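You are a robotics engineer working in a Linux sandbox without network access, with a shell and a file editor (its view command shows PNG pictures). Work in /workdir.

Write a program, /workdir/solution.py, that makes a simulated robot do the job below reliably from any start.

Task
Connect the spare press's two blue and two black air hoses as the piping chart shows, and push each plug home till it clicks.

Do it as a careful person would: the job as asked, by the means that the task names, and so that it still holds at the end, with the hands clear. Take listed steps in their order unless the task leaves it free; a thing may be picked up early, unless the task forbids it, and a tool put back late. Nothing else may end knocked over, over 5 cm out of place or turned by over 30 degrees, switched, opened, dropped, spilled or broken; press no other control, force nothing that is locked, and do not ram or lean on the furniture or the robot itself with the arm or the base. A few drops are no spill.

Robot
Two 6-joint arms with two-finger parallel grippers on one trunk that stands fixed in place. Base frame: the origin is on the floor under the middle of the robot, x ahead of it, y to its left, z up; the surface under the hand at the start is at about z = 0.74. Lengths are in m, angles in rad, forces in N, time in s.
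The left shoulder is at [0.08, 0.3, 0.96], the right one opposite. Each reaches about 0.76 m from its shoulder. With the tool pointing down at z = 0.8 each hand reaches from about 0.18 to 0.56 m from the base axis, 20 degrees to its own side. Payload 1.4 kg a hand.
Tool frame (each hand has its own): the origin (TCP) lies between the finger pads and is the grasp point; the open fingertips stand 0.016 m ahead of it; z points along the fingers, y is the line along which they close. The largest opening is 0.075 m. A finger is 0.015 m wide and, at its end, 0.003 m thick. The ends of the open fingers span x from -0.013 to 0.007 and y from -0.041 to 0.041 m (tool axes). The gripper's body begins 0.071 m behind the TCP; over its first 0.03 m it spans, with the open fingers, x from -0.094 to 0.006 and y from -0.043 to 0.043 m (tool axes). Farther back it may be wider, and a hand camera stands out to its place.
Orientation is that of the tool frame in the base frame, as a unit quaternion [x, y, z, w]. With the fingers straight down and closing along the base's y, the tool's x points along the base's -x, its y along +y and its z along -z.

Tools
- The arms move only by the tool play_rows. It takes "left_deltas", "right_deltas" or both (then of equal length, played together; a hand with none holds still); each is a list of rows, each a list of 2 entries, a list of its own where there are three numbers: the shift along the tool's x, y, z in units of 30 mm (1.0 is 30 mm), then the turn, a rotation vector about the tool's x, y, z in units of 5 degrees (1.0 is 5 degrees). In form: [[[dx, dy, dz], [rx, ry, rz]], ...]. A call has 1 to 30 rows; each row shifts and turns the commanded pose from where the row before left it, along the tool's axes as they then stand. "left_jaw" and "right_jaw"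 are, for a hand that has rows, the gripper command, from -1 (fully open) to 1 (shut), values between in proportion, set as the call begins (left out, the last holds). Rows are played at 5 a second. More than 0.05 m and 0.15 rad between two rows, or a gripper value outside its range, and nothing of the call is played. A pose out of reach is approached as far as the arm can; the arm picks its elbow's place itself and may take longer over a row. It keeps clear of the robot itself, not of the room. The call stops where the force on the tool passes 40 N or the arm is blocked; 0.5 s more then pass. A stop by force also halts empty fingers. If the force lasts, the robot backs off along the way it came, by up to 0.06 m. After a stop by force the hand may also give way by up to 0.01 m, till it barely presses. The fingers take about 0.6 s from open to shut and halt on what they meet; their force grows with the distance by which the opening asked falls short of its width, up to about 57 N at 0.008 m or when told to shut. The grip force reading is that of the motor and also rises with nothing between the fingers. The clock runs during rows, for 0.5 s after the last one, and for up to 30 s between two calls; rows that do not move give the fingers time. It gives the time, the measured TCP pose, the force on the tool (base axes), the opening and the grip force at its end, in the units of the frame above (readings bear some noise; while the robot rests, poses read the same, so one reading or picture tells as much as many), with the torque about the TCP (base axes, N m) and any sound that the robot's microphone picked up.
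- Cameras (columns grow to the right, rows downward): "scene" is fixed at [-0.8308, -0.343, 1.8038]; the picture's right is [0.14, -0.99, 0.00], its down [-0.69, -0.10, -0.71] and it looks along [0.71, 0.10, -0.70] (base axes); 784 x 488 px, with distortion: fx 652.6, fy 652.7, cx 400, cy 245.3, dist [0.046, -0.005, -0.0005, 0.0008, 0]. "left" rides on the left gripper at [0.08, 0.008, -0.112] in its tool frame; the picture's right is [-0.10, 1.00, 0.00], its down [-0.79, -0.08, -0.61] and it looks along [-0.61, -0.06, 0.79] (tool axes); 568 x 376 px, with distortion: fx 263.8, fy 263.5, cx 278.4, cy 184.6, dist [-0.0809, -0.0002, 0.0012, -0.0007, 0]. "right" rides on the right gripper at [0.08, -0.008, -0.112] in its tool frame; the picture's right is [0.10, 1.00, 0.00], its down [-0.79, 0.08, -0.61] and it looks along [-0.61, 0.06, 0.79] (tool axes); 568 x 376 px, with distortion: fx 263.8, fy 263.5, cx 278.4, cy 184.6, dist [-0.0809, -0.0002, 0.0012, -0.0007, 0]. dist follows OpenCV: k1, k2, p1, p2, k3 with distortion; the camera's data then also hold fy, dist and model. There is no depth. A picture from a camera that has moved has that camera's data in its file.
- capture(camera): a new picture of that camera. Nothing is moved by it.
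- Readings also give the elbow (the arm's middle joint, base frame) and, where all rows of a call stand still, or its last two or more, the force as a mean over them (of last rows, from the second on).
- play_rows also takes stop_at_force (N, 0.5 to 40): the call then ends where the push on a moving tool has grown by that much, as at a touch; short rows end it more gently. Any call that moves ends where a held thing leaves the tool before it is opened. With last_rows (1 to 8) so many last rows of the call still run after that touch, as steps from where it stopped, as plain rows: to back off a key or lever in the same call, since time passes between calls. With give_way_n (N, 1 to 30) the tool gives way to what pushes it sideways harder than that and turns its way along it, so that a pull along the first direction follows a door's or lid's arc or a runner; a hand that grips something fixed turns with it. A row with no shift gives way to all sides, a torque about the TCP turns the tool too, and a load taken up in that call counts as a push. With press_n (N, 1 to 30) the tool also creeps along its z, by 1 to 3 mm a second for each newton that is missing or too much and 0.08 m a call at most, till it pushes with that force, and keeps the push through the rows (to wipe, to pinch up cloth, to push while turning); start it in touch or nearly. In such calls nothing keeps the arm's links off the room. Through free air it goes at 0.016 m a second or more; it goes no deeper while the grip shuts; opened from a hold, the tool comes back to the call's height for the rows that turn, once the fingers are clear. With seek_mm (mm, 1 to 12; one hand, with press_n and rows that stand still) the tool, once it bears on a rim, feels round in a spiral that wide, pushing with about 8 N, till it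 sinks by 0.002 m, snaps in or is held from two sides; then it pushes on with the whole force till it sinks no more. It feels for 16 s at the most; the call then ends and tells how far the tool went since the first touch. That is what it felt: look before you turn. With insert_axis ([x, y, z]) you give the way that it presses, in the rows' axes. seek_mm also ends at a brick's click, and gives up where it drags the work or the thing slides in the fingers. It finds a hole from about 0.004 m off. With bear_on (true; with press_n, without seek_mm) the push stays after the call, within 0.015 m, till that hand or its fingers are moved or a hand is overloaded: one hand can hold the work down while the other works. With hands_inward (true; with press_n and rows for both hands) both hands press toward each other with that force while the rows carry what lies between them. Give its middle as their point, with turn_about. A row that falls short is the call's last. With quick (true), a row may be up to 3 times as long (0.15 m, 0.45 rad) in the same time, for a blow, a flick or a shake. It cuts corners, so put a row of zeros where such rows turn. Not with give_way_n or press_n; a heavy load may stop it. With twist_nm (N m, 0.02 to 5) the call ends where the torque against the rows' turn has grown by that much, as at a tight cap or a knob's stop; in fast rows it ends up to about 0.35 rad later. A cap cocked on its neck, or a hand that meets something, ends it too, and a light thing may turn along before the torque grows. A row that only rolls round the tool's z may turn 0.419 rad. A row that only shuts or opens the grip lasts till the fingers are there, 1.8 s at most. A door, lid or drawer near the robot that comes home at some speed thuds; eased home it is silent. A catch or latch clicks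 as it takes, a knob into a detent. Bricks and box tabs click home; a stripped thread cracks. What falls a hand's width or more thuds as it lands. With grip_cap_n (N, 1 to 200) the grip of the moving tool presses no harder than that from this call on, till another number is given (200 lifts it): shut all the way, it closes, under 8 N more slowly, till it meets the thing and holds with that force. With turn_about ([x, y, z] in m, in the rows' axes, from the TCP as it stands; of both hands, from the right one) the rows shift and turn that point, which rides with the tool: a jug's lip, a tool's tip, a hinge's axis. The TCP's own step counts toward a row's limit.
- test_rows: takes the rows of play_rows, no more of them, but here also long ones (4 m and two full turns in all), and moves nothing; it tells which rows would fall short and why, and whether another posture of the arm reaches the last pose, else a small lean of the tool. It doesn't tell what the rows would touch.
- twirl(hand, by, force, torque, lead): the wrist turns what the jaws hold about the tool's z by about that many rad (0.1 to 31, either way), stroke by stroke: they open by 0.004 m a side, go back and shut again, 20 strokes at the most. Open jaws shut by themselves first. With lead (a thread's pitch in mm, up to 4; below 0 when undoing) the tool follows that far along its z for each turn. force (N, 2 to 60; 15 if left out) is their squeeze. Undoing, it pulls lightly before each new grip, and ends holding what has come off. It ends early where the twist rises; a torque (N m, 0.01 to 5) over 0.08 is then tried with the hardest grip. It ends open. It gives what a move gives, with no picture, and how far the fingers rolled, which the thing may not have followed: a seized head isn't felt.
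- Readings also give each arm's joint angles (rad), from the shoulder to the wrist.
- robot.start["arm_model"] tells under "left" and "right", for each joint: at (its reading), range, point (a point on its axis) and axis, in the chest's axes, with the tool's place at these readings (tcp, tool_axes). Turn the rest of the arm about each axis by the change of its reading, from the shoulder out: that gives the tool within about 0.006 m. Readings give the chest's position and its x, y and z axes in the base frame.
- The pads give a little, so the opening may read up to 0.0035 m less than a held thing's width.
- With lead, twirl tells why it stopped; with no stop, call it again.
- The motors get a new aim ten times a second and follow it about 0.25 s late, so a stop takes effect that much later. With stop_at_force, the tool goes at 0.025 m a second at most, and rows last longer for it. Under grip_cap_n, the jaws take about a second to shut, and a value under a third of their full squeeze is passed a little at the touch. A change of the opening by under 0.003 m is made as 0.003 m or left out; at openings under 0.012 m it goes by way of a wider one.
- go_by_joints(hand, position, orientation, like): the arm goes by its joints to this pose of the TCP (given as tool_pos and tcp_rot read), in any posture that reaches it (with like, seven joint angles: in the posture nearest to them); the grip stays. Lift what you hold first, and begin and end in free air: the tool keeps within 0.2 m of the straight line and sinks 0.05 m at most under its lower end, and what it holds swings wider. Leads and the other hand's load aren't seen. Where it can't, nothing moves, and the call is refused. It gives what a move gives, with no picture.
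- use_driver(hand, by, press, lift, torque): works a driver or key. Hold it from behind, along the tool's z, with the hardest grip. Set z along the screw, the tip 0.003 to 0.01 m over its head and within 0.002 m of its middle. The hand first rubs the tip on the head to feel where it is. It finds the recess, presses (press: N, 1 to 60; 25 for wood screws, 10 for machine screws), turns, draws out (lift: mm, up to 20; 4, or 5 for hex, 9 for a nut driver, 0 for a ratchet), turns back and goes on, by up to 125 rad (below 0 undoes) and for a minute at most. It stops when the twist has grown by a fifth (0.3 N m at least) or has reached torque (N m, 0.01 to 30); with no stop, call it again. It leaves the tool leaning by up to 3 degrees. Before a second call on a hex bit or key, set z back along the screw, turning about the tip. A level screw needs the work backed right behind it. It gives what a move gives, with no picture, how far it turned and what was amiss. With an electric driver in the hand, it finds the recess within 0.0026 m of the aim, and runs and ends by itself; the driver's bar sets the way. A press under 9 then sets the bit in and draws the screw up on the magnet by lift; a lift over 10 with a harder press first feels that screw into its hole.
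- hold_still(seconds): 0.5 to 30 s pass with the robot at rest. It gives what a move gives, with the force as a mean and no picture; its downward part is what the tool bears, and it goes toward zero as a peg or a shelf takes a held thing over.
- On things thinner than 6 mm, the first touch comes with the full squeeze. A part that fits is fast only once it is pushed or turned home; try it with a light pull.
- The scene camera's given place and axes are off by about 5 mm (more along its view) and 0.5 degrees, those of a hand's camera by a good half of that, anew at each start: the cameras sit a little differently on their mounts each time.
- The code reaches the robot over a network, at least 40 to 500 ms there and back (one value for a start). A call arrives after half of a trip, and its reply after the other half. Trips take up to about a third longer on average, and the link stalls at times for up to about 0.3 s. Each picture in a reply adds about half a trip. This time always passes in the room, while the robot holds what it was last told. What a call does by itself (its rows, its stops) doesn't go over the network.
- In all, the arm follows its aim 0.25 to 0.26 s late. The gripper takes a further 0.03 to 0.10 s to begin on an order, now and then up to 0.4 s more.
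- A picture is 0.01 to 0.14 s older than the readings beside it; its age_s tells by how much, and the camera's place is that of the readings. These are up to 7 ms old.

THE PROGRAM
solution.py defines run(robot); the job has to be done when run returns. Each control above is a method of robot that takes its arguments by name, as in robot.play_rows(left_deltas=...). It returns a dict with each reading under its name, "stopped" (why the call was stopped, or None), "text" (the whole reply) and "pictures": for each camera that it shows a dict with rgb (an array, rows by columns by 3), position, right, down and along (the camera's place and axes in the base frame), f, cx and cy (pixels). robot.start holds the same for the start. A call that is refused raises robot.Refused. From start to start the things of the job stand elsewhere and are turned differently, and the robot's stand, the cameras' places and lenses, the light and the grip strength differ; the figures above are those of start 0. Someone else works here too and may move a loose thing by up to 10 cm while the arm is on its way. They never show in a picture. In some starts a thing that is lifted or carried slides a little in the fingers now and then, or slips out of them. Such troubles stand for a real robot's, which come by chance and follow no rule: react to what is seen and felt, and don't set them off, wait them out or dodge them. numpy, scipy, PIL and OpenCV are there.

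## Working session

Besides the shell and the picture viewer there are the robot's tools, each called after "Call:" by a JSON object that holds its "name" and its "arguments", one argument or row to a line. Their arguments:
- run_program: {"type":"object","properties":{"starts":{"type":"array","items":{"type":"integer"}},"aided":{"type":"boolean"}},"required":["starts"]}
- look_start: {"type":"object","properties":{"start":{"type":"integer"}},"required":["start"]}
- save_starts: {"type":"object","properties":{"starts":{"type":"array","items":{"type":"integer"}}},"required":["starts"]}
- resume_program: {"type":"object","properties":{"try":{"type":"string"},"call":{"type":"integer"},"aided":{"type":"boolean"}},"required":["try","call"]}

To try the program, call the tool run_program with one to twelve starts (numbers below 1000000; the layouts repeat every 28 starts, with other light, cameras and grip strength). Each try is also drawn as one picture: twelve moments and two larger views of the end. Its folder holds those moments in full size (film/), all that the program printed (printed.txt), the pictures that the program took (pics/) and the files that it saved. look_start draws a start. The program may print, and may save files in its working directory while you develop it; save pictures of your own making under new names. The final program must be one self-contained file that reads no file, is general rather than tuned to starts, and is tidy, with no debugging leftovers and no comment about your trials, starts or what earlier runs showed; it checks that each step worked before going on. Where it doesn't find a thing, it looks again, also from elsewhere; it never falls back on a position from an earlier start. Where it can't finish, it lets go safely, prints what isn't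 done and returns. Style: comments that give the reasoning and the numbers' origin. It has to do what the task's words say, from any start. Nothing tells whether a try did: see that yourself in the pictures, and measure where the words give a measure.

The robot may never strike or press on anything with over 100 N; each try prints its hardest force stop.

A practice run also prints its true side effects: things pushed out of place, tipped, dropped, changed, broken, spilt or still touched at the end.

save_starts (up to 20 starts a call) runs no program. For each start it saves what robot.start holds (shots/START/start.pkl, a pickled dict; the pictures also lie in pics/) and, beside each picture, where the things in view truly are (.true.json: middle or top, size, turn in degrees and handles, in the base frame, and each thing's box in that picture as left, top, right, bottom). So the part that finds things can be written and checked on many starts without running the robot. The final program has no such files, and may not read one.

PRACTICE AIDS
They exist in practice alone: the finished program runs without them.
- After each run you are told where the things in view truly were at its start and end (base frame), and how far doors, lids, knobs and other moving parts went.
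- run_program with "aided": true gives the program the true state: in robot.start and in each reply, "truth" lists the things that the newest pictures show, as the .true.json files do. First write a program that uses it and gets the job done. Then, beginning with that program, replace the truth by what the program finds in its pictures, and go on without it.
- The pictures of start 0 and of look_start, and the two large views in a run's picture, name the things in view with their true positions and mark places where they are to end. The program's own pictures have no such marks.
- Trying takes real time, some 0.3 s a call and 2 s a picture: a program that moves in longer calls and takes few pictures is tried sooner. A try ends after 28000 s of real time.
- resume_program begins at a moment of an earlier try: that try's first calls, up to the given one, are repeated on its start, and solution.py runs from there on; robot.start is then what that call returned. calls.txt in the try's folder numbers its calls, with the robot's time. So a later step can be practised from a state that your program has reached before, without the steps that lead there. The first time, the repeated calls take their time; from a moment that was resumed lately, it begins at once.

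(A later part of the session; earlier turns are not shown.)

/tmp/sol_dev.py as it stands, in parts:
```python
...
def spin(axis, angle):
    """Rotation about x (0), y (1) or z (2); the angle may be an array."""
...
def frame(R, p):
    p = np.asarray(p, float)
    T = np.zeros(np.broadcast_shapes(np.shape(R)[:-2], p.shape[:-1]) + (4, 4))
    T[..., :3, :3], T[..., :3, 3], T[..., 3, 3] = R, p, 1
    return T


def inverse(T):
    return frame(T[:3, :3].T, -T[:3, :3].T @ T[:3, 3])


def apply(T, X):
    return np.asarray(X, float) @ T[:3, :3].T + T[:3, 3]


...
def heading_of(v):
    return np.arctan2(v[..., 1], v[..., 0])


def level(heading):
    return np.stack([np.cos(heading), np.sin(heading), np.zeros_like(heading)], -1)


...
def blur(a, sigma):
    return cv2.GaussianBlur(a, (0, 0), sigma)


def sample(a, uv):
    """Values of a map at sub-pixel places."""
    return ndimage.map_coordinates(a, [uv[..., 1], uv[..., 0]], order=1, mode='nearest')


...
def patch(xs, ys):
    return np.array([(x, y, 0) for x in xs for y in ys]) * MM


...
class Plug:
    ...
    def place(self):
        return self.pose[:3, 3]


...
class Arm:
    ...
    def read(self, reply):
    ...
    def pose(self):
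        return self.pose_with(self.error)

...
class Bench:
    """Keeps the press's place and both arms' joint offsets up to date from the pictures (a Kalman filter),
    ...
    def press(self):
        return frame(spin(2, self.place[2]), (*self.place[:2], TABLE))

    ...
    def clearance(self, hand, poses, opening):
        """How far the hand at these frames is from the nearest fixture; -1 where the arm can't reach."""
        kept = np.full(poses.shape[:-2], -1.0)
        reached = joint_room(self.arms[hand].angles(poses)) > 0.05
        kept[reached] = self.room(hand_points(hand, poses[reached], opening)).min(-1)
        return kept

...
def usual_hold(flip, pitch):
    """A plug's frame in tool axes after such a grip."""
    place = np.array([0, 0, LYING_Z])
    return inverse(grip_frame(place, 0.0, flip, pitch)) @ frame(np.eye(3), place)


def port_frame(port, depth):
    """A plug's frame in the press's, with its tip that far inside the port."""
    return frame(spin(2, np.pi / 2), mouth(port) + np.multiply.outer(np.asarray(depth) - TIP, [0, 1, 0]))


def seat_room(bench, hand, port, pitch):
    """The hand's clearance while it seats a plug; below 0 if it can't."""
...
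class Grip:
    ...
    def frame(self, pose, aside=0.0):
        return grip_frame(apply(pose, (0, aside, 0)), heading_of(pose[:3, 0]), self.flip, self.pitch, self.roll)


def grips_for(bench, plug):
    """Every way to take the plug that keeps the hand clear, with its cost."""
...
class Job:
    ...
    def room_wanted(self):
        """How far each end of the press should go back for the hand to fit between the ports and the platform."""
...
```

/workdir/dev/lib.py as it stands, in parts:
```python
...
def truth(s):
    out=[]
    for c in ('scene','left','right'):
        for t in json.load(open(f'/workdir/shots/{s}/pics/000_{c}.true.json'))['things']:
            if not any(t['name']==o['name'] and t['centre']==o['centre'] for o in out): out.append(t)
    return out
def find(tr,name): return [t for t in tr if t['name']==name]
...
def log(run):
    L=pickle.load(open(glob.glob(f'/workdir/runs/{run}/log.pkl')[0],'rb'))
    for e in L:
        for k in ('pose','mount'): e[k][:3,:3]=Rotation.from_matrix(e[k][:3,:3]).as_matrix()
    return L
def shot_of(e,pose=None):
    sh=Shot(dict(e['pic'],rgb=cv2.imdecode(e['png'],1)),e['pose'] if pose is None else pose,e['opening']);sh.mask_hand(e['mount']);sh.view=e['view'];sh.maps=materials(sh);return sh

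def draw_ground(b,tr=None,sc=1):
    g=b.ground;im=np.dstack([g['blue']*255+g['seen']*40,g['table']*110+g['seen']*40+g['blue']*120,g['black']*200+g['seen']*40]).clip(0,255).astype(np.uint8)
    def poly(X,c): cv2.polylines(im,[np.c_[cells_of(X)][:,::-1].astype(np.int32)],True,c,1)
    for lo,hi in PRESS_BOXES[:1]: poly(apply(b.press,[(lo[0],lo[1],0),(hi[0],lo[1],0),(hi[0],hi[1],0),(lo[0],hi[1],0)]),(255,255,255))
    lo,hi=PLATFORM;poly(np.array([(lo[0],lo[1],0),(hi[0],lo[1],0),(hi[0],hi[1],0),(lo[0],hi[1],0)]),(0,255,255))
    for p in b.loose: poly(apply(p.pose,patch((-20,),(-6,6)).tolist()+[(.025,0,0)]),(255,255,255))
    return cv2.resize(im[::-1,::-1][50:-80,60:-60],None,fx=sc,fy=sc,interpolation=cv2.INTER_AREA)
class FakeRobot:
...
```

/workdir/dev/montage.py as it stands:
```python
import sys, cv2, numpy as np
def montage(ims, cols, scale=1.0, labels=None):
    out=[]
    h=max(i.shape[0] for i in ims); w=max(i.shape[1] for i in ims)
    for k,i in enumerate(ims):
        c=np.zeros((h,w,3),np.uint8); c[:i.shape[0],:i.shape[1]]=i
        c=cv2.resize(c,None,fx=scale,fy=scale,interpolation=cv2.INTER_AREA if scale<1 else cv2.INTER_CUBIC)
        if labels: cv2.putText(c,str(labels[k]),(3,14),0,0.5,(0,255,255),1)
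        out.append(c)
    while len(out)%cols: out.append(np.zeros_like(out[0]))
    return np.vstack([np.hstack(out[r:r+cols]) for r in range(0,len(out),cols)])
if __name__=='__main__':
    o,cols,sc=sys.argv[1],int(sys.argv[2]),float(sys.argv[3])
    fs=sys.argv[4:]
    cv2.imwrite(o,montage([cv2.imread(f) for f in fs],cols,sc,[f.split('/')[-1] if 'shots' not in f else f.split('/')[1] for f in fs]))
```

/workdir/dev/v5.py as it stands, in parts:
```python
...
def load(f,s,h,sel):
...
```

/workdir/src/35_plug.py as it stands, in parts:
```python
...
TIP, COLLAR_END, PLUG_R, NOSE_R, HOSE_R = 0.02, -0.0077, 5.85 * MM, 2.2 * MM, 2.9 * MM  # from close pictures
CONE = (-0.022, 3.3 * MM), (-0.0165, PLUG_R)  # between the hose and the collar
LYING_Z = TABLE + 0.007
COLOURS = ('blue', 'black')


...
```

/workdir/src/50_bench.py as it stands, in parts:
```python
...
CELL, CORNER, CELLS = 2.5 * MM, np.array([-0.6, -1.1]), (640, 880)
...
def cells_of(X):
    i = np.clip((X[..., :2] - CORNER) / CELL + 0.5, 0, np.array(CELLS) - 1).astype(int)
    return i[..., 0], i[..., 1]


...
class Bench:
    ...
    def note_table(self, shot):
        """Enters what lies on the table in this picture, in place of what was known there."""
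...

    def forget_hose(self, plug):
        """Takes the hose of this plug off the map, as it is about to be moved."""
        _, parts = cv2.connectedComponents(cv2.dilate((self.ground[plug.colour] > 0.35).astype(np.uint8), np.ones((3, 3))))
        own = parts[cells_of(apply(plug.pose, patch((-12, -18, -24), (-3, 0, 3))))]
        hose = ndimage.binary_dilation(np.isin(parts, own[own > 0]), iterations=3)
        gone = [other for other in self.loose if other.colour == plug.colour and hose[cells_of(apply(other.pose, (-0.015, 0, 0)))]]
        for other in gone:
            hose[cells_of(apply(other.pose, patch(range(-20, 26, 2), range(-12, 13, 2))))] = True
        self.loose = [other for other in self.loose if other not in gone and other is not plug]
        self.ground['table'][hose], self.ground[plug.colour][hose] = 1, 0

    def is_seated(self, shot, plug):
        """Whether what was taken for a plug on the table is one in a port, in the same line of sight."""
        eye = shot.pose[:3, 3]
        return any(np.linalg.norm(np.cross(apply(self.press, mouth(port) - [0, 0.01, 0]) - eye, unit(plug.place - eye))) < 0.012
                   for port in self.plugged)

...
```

View /tmp/a.png

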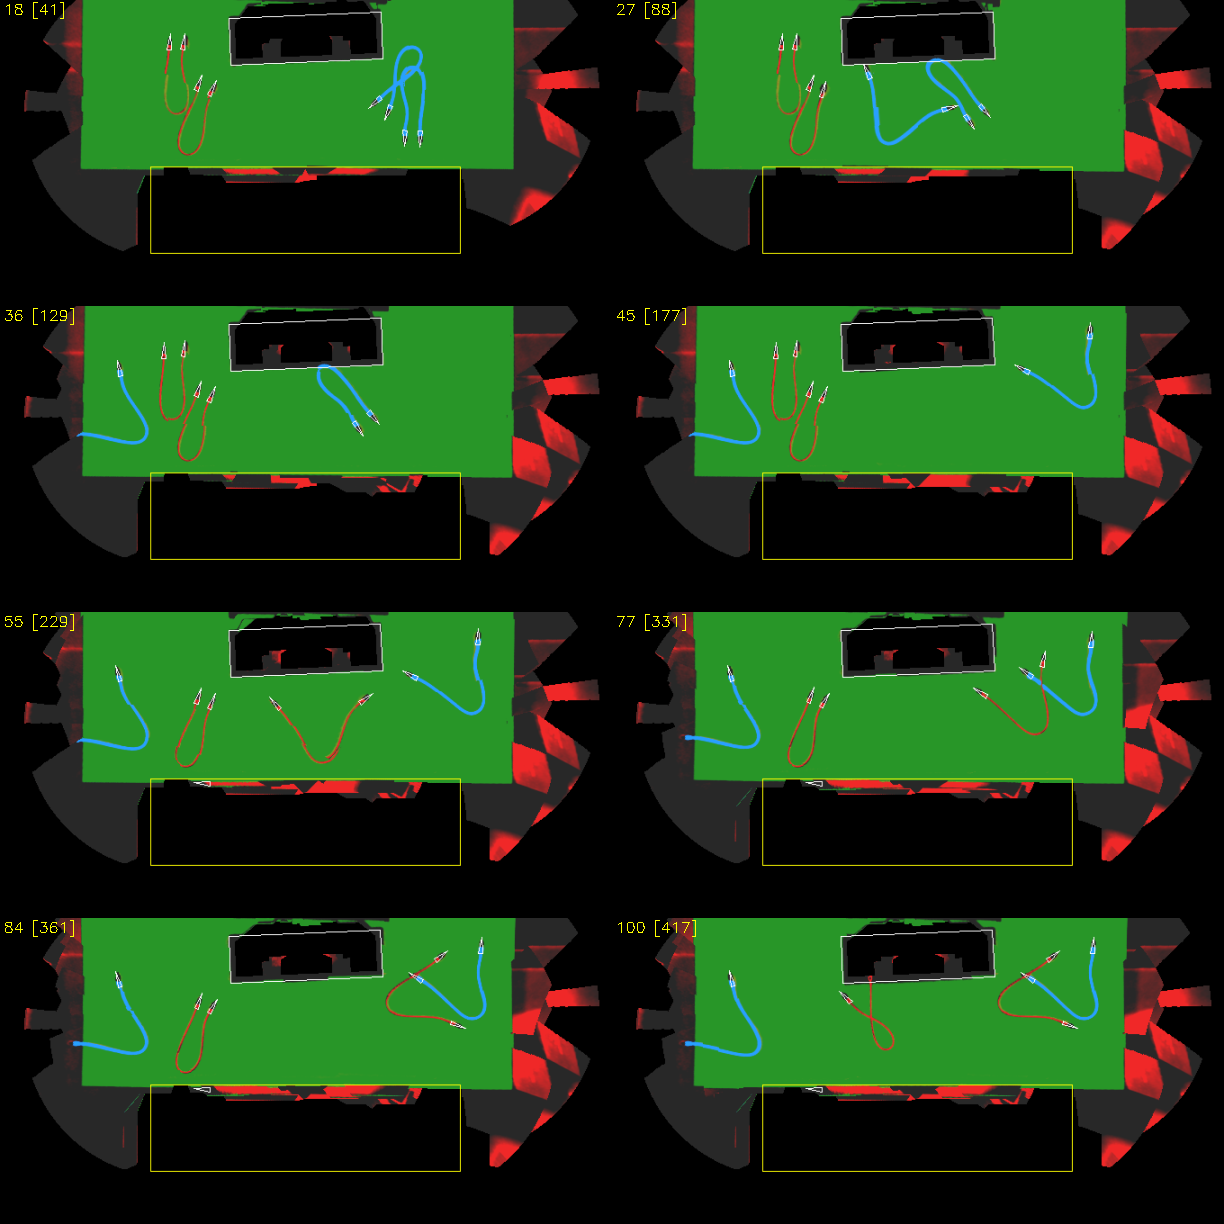

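```bash
cd /workdir; cat > dev/p14.py <<'E'
exec(open('dev/lib.py').read())
class P: pass
for s in (0,1,3,9,11,12,13,14,16,20,21,25,26,27):
    b=Bench(FakeRobot(s));t=find(truth(s),'spare press')[0];b.place=np.r_[t['centre'][:2],t['yaw']*DEG];b.chart=b.press
    j=Job.__new__(Job);j.bench=b;l,r=j.room_wanted()
    m=b.chart@frame(spin(2,(r-l)/.36),(0,(l+r)/2,0));b.place=np.r_[m[:2,3],heading_of(m[:3,0])]
    row=[];tight=1 if b.place[1]<0 else -1
    for u0 in (.16*tight,.2*tight,-.16*tight):
      o=''
      for th in np.arange(-70,71,10)*DEG:
        sd=np.sign(u0);p=P();p.pose=b.press@frame(spin(2,np.pi/2-sd*th),(u0+sd*(.02+.19*np.sin(th)),-.27+.19*np.cos(th)-.005,.007));p.faces=(.015,-.015);p.crowding=0;p.score=1
        g=[(c,g) for g,c in grips_for(b,p)]
        d={h for c,g in g if not g.flip and not g.roll and g.pitch in SEAT_PITCHES and (h:=g.hand)}
        o+='B' if len(d)==2 else d.pop()[0].upper() if d else '+' if g else '.'
      row.append(o[:7]+'|'+o[7:])
    print('%2d'%s,*row,(apply(inverse(b.press),(.16,-.43*tight,0))[:2]*1e3).round(),flush=True)
E
python3 dev/p14.py
```

```text
 0 ...+...|.RRRRRRR ......R|RRRRRRRR ..RRRRR|RRBBBBBB [ 127. -123.]
 1 .......|.+++++++ ......+|LLLLLLLL .+LLLLL|LLLLLLLL [ -83. -119.]
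 3 ..++...|.+RRRRRR ......R|RRRRRRRR .+RRRRR|RRRRBBBB [ 117. -119.]
 9 ....+LL|LLLLLLLL ...+LLL|LLLLLLLL ...+LLL|LLLLLBBB [ -26. -120.]
11 ....LLL|LLLLLLLL ...LLLL|LLLLLLLL ...+LLL|LLLLLBBB [ -26. -128.]
12 ..++...|.++RRRR+ ......+|RRRRRRRR .+RRRRR|RRRRRBBB [ 121. -117.]
13 ....+LL|LLLLLLLL ...+LLL|LLLLLLLL ...+LLL|LLLLLBBB [ -38. -118.]
14 .....RR|RRRRRRRR ....RRR|RRRRRRRR ..+RRRR|RRRRRBBB [  67. -130.]
16 .......|.+++R+++ ......+|RRRRRRRR .+RRRRR|RRRRRRRR [  92. -115.]
20 ....+RR|RRRRRRRR ...+RRR|RRRRRRRR ...RRRR|RRRBBBBB [  51. -134.]
21 ...+LLL|LLLLLLLL ..+LLLL|LLLLLLLL ....LLL|LLLLLBBB [ -11. -129.]
25 .......|+RRRRRRR .....RR|RRRRRRRR ..RRRRR|RRRRRBBB [  89. -122.]
26 .....L+|LLLLLLLL ....LLL|LLLLLLLL ..+LLLL|LLLLLLLB [ -44. -124.]
27 .+++...|.+++++++ .......|+RRRRRRR ++RRRRR|RRRRRRRB [ 123. -118.]
```

```bash
cd /workdir; cat > dev/p15.py <<'E'
exec(open('dev/lib.py').read())
class P: pass
for s in (1,12,16,27):
    b=Bench(FakeRobot(s));t=find(truth(s),'spare press')[0];b.place=np.r_[t['centre'][:2],t['yaw']*DEG];b.chart=b.press
    j=Job.__new__(Job);j.bench=b;l,r=j.room_wanted()
    m=b.chart@frame(spin(2,(r-l)/.36),(0,(l+r)/2,0));b.place=np.r_[m[:2,3],heading_of(m[:3,0])]
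    row=[];tight=1 if b.place[1]<0 else -1;u0=.16*tight;h='right' if tight>0 else 'left'
    for port in ('1','2','3','4'): print(s,port,[round(1e3*seat_room(b,h,port,p*DEG)) for p in (-5,0,6,12,18,24,28)])
    for th in np.arange(10,71,20)*DEG:
        sd=np.sign(u0);p=P();p.pose=b.press@frame(spin(2,np.pi/2-sd*th),(u0+sd*(.02+.19*np.sin(th)),-.27+.19*np.cos(th)-.005,.007));p.faces=(.015,-.015);p.crowding=0;p.score=1
        g=sorted([(round(float(c),1),g.flip,round(g.pitch/DEG),round(g.roll/DEG)) for g,c in grips_for(b,p)])
        print('  ',round(th/DEG),g[:6])
E
python3 dev/p15.py
```

```text
1 1 [6, 9, 12, 8, 4, -7, -17]
1 2 [6, 9, 12, 13, 6, -5, -13]
1 3 [6, 9, 12, 13, 13, 7, 5]
1 4 [6, 9, 13, 13, 13, 15, 15]
   10 [(1.1, 0, -10, 0), (1.2, 0, -10, -10), (1.3, 0, 0, -10), (1.3, 0, 0, 0)]
   30 [(0.4, 0, -10, 0), (0.7, 0, 0, 0), (0.9, 0, -10, -10), (0.9, 0, -10, 10), (1.1, 0, 0, -10), (1.4, 0, 0, 10)]
   50 [(0.4, 0, -10, 0), (0.9, 0, -10, -10), (0.9, 0, -10, 10), (1.0, 0, 0, 0), (1.1, 0, 0, 10)]
   70 [(0.4, 0, -10, 0), (0.9, 0, -10, 10), (1.0, 0, -10, -10), (1.3, 0, 0, 0), (1.8, 0, 0, 10)]
12 1 [6, 9, 13, 13, 13, 15, 15]
12 2 [6, 9, 12, 13, 13, 7, 1]
12 3 [6, 9, 12, 13, 6, -5, -13]
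12 4 [6, 9, 13, 13, 5, -7, -17]
   10 [(1.1, 0, -10, 0), (1.2, 0, -10, 10), (1.3, 0, 0, 0), (1.3, 0, 0, 10)]
   30 [(0.4, 0, -10, 0), (0.5, 0, 0, 0), (0.7, 0, 0, 10), (0.9, 0, -10, -10), (0.9, 0, -10, 10), (1.3, 0, 6, 10)]
   50 [(0.2, 0, 0, 0), (0.4, 0, -10, 0), (0.7, 0, 0, -10), (0.8, 0, 0, 10), (0.8, 0, 6, 0), (0.9, 0, -10, -10)]
   70 [(0.4, 0, -10, 0), (0.8, 0, 0, -10), (0.9, 0, -10, -10), (0.9, 0, -10, 10), (0.9, 0, 0, 0), (1.5, 0, 6, -10)]
16 1 [6, 9, 13, 13, 13, 15, 15]
16 2 [6, 9, 12, 13, 12, 7, 0]
16 3 [6, 9, 12, 13, 5, -7, -13]
16 4 [6, 9, 10, 7, 3, -7, -17]
   10 [(1.1, 0, -10, 0), (1.2, 0, -10, 10), (1.3, 0, 0, 0), (1.3, 0, 0, 10)]
   30 [(0.4, 0, -10, 0), (0.6, 0, 0, 0), (0.9, 0, -10, -10), (0.9, 0, -10, 10), (0.9, 0, 0, 10), (1.4, 0, 0, -10)]
   50 [(0.4, 0, -10, 0), (0.6, 0, 0, 0), (0.9, 0, -10, -10), (0.9, 0, -10, 10), (0.9, 0, 0, -10), (1.5, 0, 0, 10)]
   70 [(0.4, 0, -10, 0), (0.9, 0, -10, -10), (0.9, 0, -10, 10), (1.3, 0, 0, -10), (1.3, 0, 0, 0)]
27 1 [6, 9, 13, 13, 13, 15, 15]
27 2 [6, 9, 12, 13, 13, 15, 15]
27 3 [6, 9, 12, 13, 10, 0, -3]
27 4 [6, 9, 13, 13, 5, -7, -17]
   10 [(1.1, 0, -10, 0), (1.2, 0, -10, 10), (1.3, 0, 0, 0)]
   30 [(0.4, 0, -10, 0), (0.9, 0, -10, -10), (0.9, 0, -10, 10), (1.3, 0, 0, 0), (1.6, 0, 0, 10)]
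   50 [(0.4, 0, -10, 0), (0.9, 0, -10, -10), (0.9, 0, -10, 10), (1.3, 0, 0, 0), (1.6, 0, 0, -10)]
   70 [(0.4, 0, -10, 0), (0.9, 0, -10, -10), (1.0, 0, -10, 10), (1.3, 0, 0, 0), (2.0, 0, 0, -10)]
```

```bash
cd /workdir; cat > /tmp/q.py <<'E'
exec(open('dev/lib.py').read())
b=Bench(FakeRobot(2));t=find(truth(2),'spare press')[0];b.place=np.r_[t['centre'][:2],t['yaw']*DEG];b.chart=b.press
for p in (-10,-5,0,6,12,18,24):
    o=[]
    for d in (-3,0,2,4,6):
        held=usual_hold(0,p*DEG)@frame(np.eye(3),(d*MM,0,0))
        o.append([round(1e3*b.clearance(h,(b.press@port_frame(port,.01)@inverse(held))[None],.0123)[0],1) for port,h in (('LEFT B','left'),('2','left'))])
    print(p,(usual_hold(0,p*DEG)[:3,3]*1e3).round(1),o)
E
python3 /tmp/q.py; grep -n "held" runs/0[12]*/log.txt | grep -v 022 | cut -c1-150 | tail -12
```

```text
-10 [-13.5   0.    7.7] [[np.float64(-2.0), np.float64(-1000.0)], [np.float64(1.0), np.float64(-1000.0)], [np.float64(2.9), np.float64(-1000.0)], [np.float64(2.9), np.float64(-1000.0)], [np.float64(2.9), np.float64(-1000.0)]]
-5 [-12.8   0.    8.4] [[np.float64(0.5), np.float64(-1.0)], [np.float64(1.8), np.float64(-0.8)], [np.float64(3.8), np.float64(-0.8)], [np.float64(5.8), np.float64(-0.2)], [np.float64(6.0), np.float64(1.8)]]
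0 [-12.   0.   9.] [[np.float64(2.8), np.float64(2.1)], [np.float64(2.9), np.float64(2.9)], [np.float64(4.9), np.float64(4.1)], [np.float64(6.9), np.float64(4.1)], [np.float64(8.8), np.float64(5.4)]]
6 [-9.   0.  10.6] [[np.float64(3.7), np.float64(3.7)], [np.float64(6.6), np.float64(6.6)], [np.float64(6.6), np.float64(6.6)], [np.float64(6.6), np.float64(6.6)], [np.float64(8.5), np.float64(8.5)]]
12 [-5.8  0.  11.5] [[np.float64(3.2), np.float64(3.2)], [np.float64(6.0), np.float64(6.0)], [np.float64(8.0), np.float64(8.0)], [np.float64(10.0), np.float64(10.0)], [np.float64(10.1), np.float64(10.1)]]
18 [-2.6  0.  11.6] [[np.float64(4.2), np.float64(4.2)], [np.float64(6.0), np.float64(6.0)], [np.float64(7.5), np.float64(7.5)], [np.float64(9.5), np.float64(9.5)], [np.float64(11.5), np.float64(11.5)]]
24 [ 0.5  0.  11. ] [[np.float64(3.2), np.float64(3.2)], [np.float64(6.2), np.float64(6.2)], [np.float64(8.2), np.float64(8.2)], [np.float64(9.3), np.float64(9.3)], [np.float64(11.3), np.float64(11.3)]]
runs/021_start2/log.txt:37:[58]  held [-6.8 -0.  10.8] tilt 4.3 true (5, 0.748) w 0.0123 bias [  4.8 -12.8 -11.1] faces [ 15. -15.] crowd 0.00
runs/021_start2/log.txt:75:[99]  held [-4.2 -0.1 10.8] tilt 5.0 true (5, 0.747) w 0.0123 bias [  5.  -12.7 -10.9] faces [ 15. -15.] crowd 0.00
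runs/021_start2/log.txt:125:[160]  held [-5.2  0.2 10.9] tilt -3.6 true (0, 0.747) w 0.0123 bias [  5.8 -12.8  -9.7] faces [ 15. -15.] crowd 0.00
```

```bash
cd /workdir; python3 - <<'E'
import re
def sub(f,a,b,n=1):
    s=open(f).read();assert s.count(a)>=1,(f,a);open(f,'w').write(s.replace(a,b) if n==0 else s.replace(a,b,n))
f='src/50_bench.py'
s=open(f).read()
i=s.index('    def forget_hose');j=s.index('    def is_seated')
s=s[:i]+'''    def trace(self, plug):
        """Follows the plug's hose over the map, as the best of many smooth paths along its colour.

        Returns the path, and the side of the plug to which the hose bends: 1 for its left, -1 for its right.
        """
        likely = blur(np.maximum(self.ground[plug.colour], 0.3 * (1 - self.ground['table'])), 0.8).clip(0, 0.7)
        paths, start = apply(plug.pose, [[(-TIP, 0, 0)]]), heading_of(-plug.pose[:3, 0])
        headings, scores, turns = np.array([start]), np.zeros(1), np.arange(-28, 29, 7) * DEG
        for _ in range(int(HOSE_LENGTH / 0.008)):
            parent, turn = np.repeat(np.arange(len(paths)), len(turns)), np.tile(turns, len(paths))
            headings = headings[parent] + turn
            ends = paths[parent, -1] + 0.008 * level(headings)
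            scores = scores[parent] + sample(likely, ((ends[:, :2] - CORNER) / CELL)[:, ::-1]) - 1.5 * turn ** 2
            order = np.argsort(-scores)
            _, first = np.unique(np.c_[(*cells_of(ends), np.rint(headings / 0.25))][order], axis=0, return_index=True)
            keep = order[np.sort(first)[:300]]
            paths, headings, scores = np.concatenate([paths[parent[keep]], ends[keep, None]], 1), headings[keep], scores[keep]
        return paths[0], 1 if headings[0] < start else -1

    def forget_hose(self, plug):
        """Takes the hose of this plug off the map, as it is about to be moved."""
        path, _ = self.trace(plug)
        mates = [other for other in self.loose if other.colour == plug.colour and np.linalg.norm(other.place - path[-1]) < 0.035]
        self.loose = [other for other in self.loose if other not in mates and other is not plug]

'''+s[j:]
open(f,'w').write(s)
sub('src/35_plug.py',"LYING_Z = TABLE + 0.007\n","LYING_Z = TABLE + 0.007\nHOSE_LENGTH = 0.38  # between its plugs\n")
E
cat > dev/maps.py <<'E'
# maps.py RUN idx,idx,...: ground maps as they stood after those pictures
exec(open('dev/lib.py').read())
L=log(sys.argv[1]);idx=eval(sys.argv[2]);b=Bench(FakeRobot(0));ims=[]
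idx=[max(i for i,e in enumerate(L) if e['n']<=n) for n in idx]
for i,e in enumerate(L[:max(idx)+1]):
    if e['place'] is None or e['held'] is not None: continue
    b.place=e['place'];b.plugged=e['plugged']
    if any(0<=k-i<16 for k in idx): b.note_table(shot_of(e))
    if i in idx:
        im=draw_ground(b,crop=False)
        for p in b.loose:
            t=time.time();path,bend=b.trace(p);c=(255,0,255) if bend>0 else (0,255,255)
            for x in np.c_[cells_of(path[24::3])]: cv2.circle(im,(int(x[1]),int(x[0])),1,c,-1)
            x=cells_of(apply(p.pose,(.035,0,0)));cv2.circle(im,(int(x[1]),int(x[0])),2,c,-1)
        c=np.array(cells_of(apply(b.press,(0,-.1,0))),float)[::-1];M=cv2.getRotationMatrix2D(tuple(c),-b.place[2]/DEG+90,1);M[:,2]+=np.array([270,140])-c
        ims.append(cv2.warpAffine(im,M,(540,280))[::-1,::-1][::-1,::-1][::-1,::-1])
cv2.imwrite('/tmp/a.png',montage(ims,2,1.1,['%d [%d]'%(i,L[i]['n']) for i in idx]))
E
python3 - <<'E'
s=open('/workdir/dev/lib.py').read()
s=s.replace("def draw_ground(b,tr=None,sc=1):","def draw_ground(b,tr=None,sc=1,crop=True):").replace("    return cv2.resize(im[::-1,::-1][50","    if not crop: return im\n    return cv2.resize(im[::-1,::-1][50")
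open('/workdir/dev/lib.py','w').write(s)
E
time python3 dev/maps.py 022_start2 "[41,88,331,417]"; ls runs
```

```text
003_start2
004_start7
005_start7
006_start14
007_start2
008_start2
009_start2
010_start2
011_start2
012_start2
013_start2
014_start2
015_start13
016_start2
017_start0
017_start13
017_start2
018_start0
018_start10
018_start13
018_start14
018_start2
019_start32
019_start39
019_start46
019_start55
020_start2
021_start2
022_start2
023_start2
real	0m9.414s
user	0m13.137s
sys	0m0.630s
```

View /tmp/a.png

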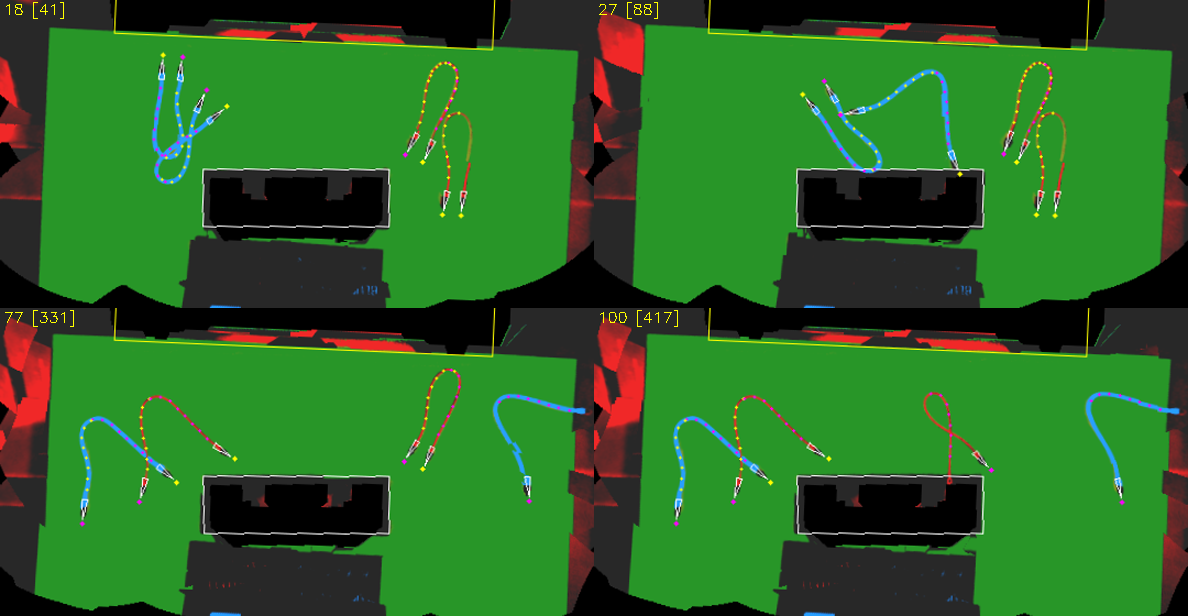

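```bash
cd /workdir; python3 - <<'E'
def sub(f,a,b):
    s=open(f).read();assert s.count(a)==1,(f,a,s.count(a));open(f,'w').write(s.replace(a,b))
def cut(f,a,b,new):
    s=open(f).read();i=s.index(a);j=s.index(b,i) if b else len(s);open(f,'w').write(s[:i]+new+s[j:])
f='src/50_bench.py'
cut(f,'    def trace','    def is_seated','''    def trace(self, plug):
        """Follows the plug's hose over the map, as the best of many smooth paths along its colour.

        Returns the path, and the side of the plug to which the hose bends: 1 for its left, -1 for its right.
        """
        likely = blur(np.maximum(self.ground[plug.colour], 0.25 * (1 - self.ground['table'])), 0.8).clip(0, 0.5)
        paths, start = apply(plug.pose, [[(-TIP, 0, 0)]]), heading_of(-plug.pose[:3, 0])
        headings, scores, turns = np.array([start]), np.zeros(1), np.arange(-28, 29, 7) * DEG
        for along in np.arange(0, HOSE_LENGTH, 0.008) / HOSE_LENGTH:
            parent, turn = np.repeat(np.arange(len(paths)), len(turns)), np.tile(turns, len(paths))
            headings = headings[parent] + turn
            ends = paths[parent, -1] + 0.008 * level(headings)
            stiffness = 0.3 if 0.35 < along < 0.65 else 3  # it bends mostly in the middle
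            scores = scores[parent] + sample(likely, ((ends[:, :2] - CORNER) / CELL)[:, ::-1]) - stiffness * turn ** 2
            order = np.argsort(-scores)
            _, first = np.unique(np.c_[(*cells_of(ends), np.rint(headings / 0.25))][order], axis=0, return_index=True)
            keep = order[np.sort(first)[:600]]
            paths, headings, scores = np.concatenate([paths[parent[keep]], ends[keep, None]], 1), headings[keep], scores[keep]
        best = np.argmax(scores + 2 * np.any([np.linalg.norm(paths[:, -1] - other.place, axis=1) < 0.03 for other in self.loose
                                              if other.colour == plug.colour and other is not plug], axis=0))
        return paths[best], 1 if headings[best] < start else -1

    def forget_hose(self, plug):
        """Takes this plug's hose off the map, as it is about to be moved."""
        path, _ = self.trace(plug)
        gone = [other for other in self.loose if other is plug
                or other.colour == plug.colour and np.linalg.norm(other.place - path[-1]) < 0.03]
        self.loose = [other for other in self.loose if other not in gone]
        hose = np.zeros(CELLS, np.uint8)
        for X in (path, *(apply(other.pose, patch((-20, 20), (0,))) for other in gone)):
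            cv2.polylines(hose, [np.c_[cells_of(X)][:, ::-1].astype(np.int32)], False, 1, 7)
        self.ground['table'][hose > 0], self.ground[plug.colour][hose > 0] = 1, 0

''')
E
time python3 dev/maps.py 022_start2 "[41,88]"; cp /tmp/a.png /tmp/b.png; for r in 018_start10 018_start13 018_start14 018_start0 019_start32 019_start39 019_start46 019_start55; do python3 - <<E
import pickle
L=pickle.load(open('/workdir/runs/$r/log.pkl','rb'));print('$r',len(L),L[-1]['n'],list(L[-1].keys()))
E
done
```

```text
018_start10 28 67 ['n', 'hand', 'pic', 'png', 'pose', 'view', 'opening', 'mount', 'q', 'offset', 'place', 'truth', 'tool', 'plugged']
018_start13 25 60 ['n', 'hand', 'pic', 'png', 'pose', 'view', 'opening', 'mount', 'q', 'offset', 'place', 'truth', 'tool', 'plugged']
018_start14 16 33 ['n', 'hand', 'pic', 'png', 'pose', 'view', 'opening', 'mount', 'q', 'offset', 'place', 'truth', 'tool', 'plugged']
018_start0 22 52 ['n', 'hand', 'pic', 'png', 'pose', 'view', 'opening', 'mount', 'q', 'offset', 'place', 'truth', 'tool', 'plugged']
019_start32 15 39 ['n', 'hand', 'pic', 'png', 'pose', 'view', 'opening', 'mount', 'q', 'error', 'place', 'truth', 'tool', 'plugged']
019_start39 17 51 ['n', 'hand', 'pic', 'png', 'pose', 'view', 'opening', 'mount', 'q', 'error', 'place', 'truth', 'tool', 'plugged']
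019_start46 16 44 ['n', 'hand', 'pic', 'png', 'pose', 'view', 'opening', 'mount', 'q', 'error', 'place', 'truth', 'tool', 'plugged']
019_start55 18 47 ['n', 'hand', 'pic', 'png', 'pose', 'view', 'opening', 'mount', 'q', 'error', 'place', 'truth', 'tool', 'plugged']
real	0m7.545s
user	0m9.763s
sys	0m0.297s
```

View /tmp/a.png

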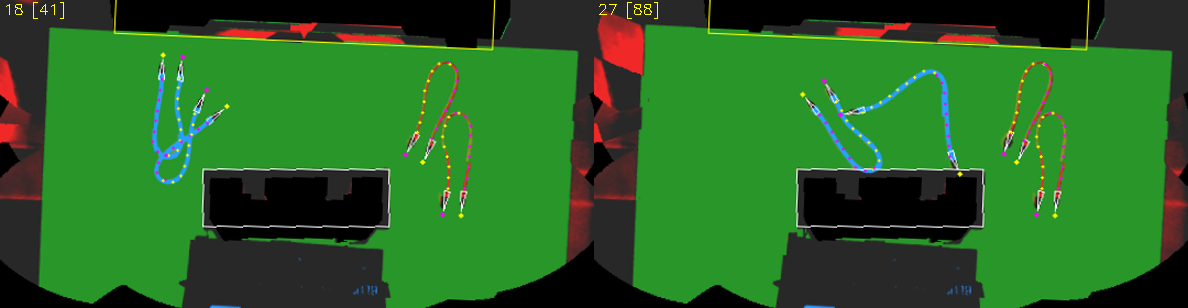

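```bash
cd /workdir; cat > dev/maps.py <<'E'
# maps.py RUN:n,n,... ...: ground maps as they stood after those calls
exec(open('dev/lib.py').read())
ims=[];names=[]
for arg in sys.argv[1:]:
  run,ns=arg.split(':');L=log(run);b=Bench(FakeRobot(0))
  idx=[max(i for i,e in enumerate(L) if e['n']<=n) for n in eval('['+ns+']')]
  for i,e in enumerate(L[:max(idx)+1]):
    if e['place'] is None or e.get('held') is not None: continue
    b.place=e['place'];b.plugged=e['plugged']
    if any(0<=k-i<16 for k in idx): b.note_table(shot_of(e))
    if i in idx:
        im=draw_ground(b,crop=False)
        for p in b.loose:
            path,bend=b.trace(p);c=(255,0,255) if bend>0 else (0,255,255)
            for x in np.c_[cells_of(path[24::3])]: cv2.circle(im,(int(x[1]),int(x[0])),1,c,-1)
            x=cells_of(apply(p.pose,(.035,0,0)));cv2.circle(im,(int(x[1]),int(x[0])),2,c,-1)
        u,v=np.meshgrid(np.arange(-.66,.66,.0025),np.arange(.24,-.42,-.0025))
        ims.append(im[cells_of(apply(b.press,np.dstack([u,v,0*u])))]);names.append('%s [%d]'%(run,e['n']))
cv2.imwrite('/tmp/a.png',montage(ims,2,1.1,names))
E
time python3 dev/maps.py 018_start10:999 018_start13:999 018_start14:999 018_start0:999 019_start32:99 019_start39:99 019_start46:99 019_start55:99
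```

```text
real	0m28.164s
user	0m39.812s
sys	0m0.628s
```

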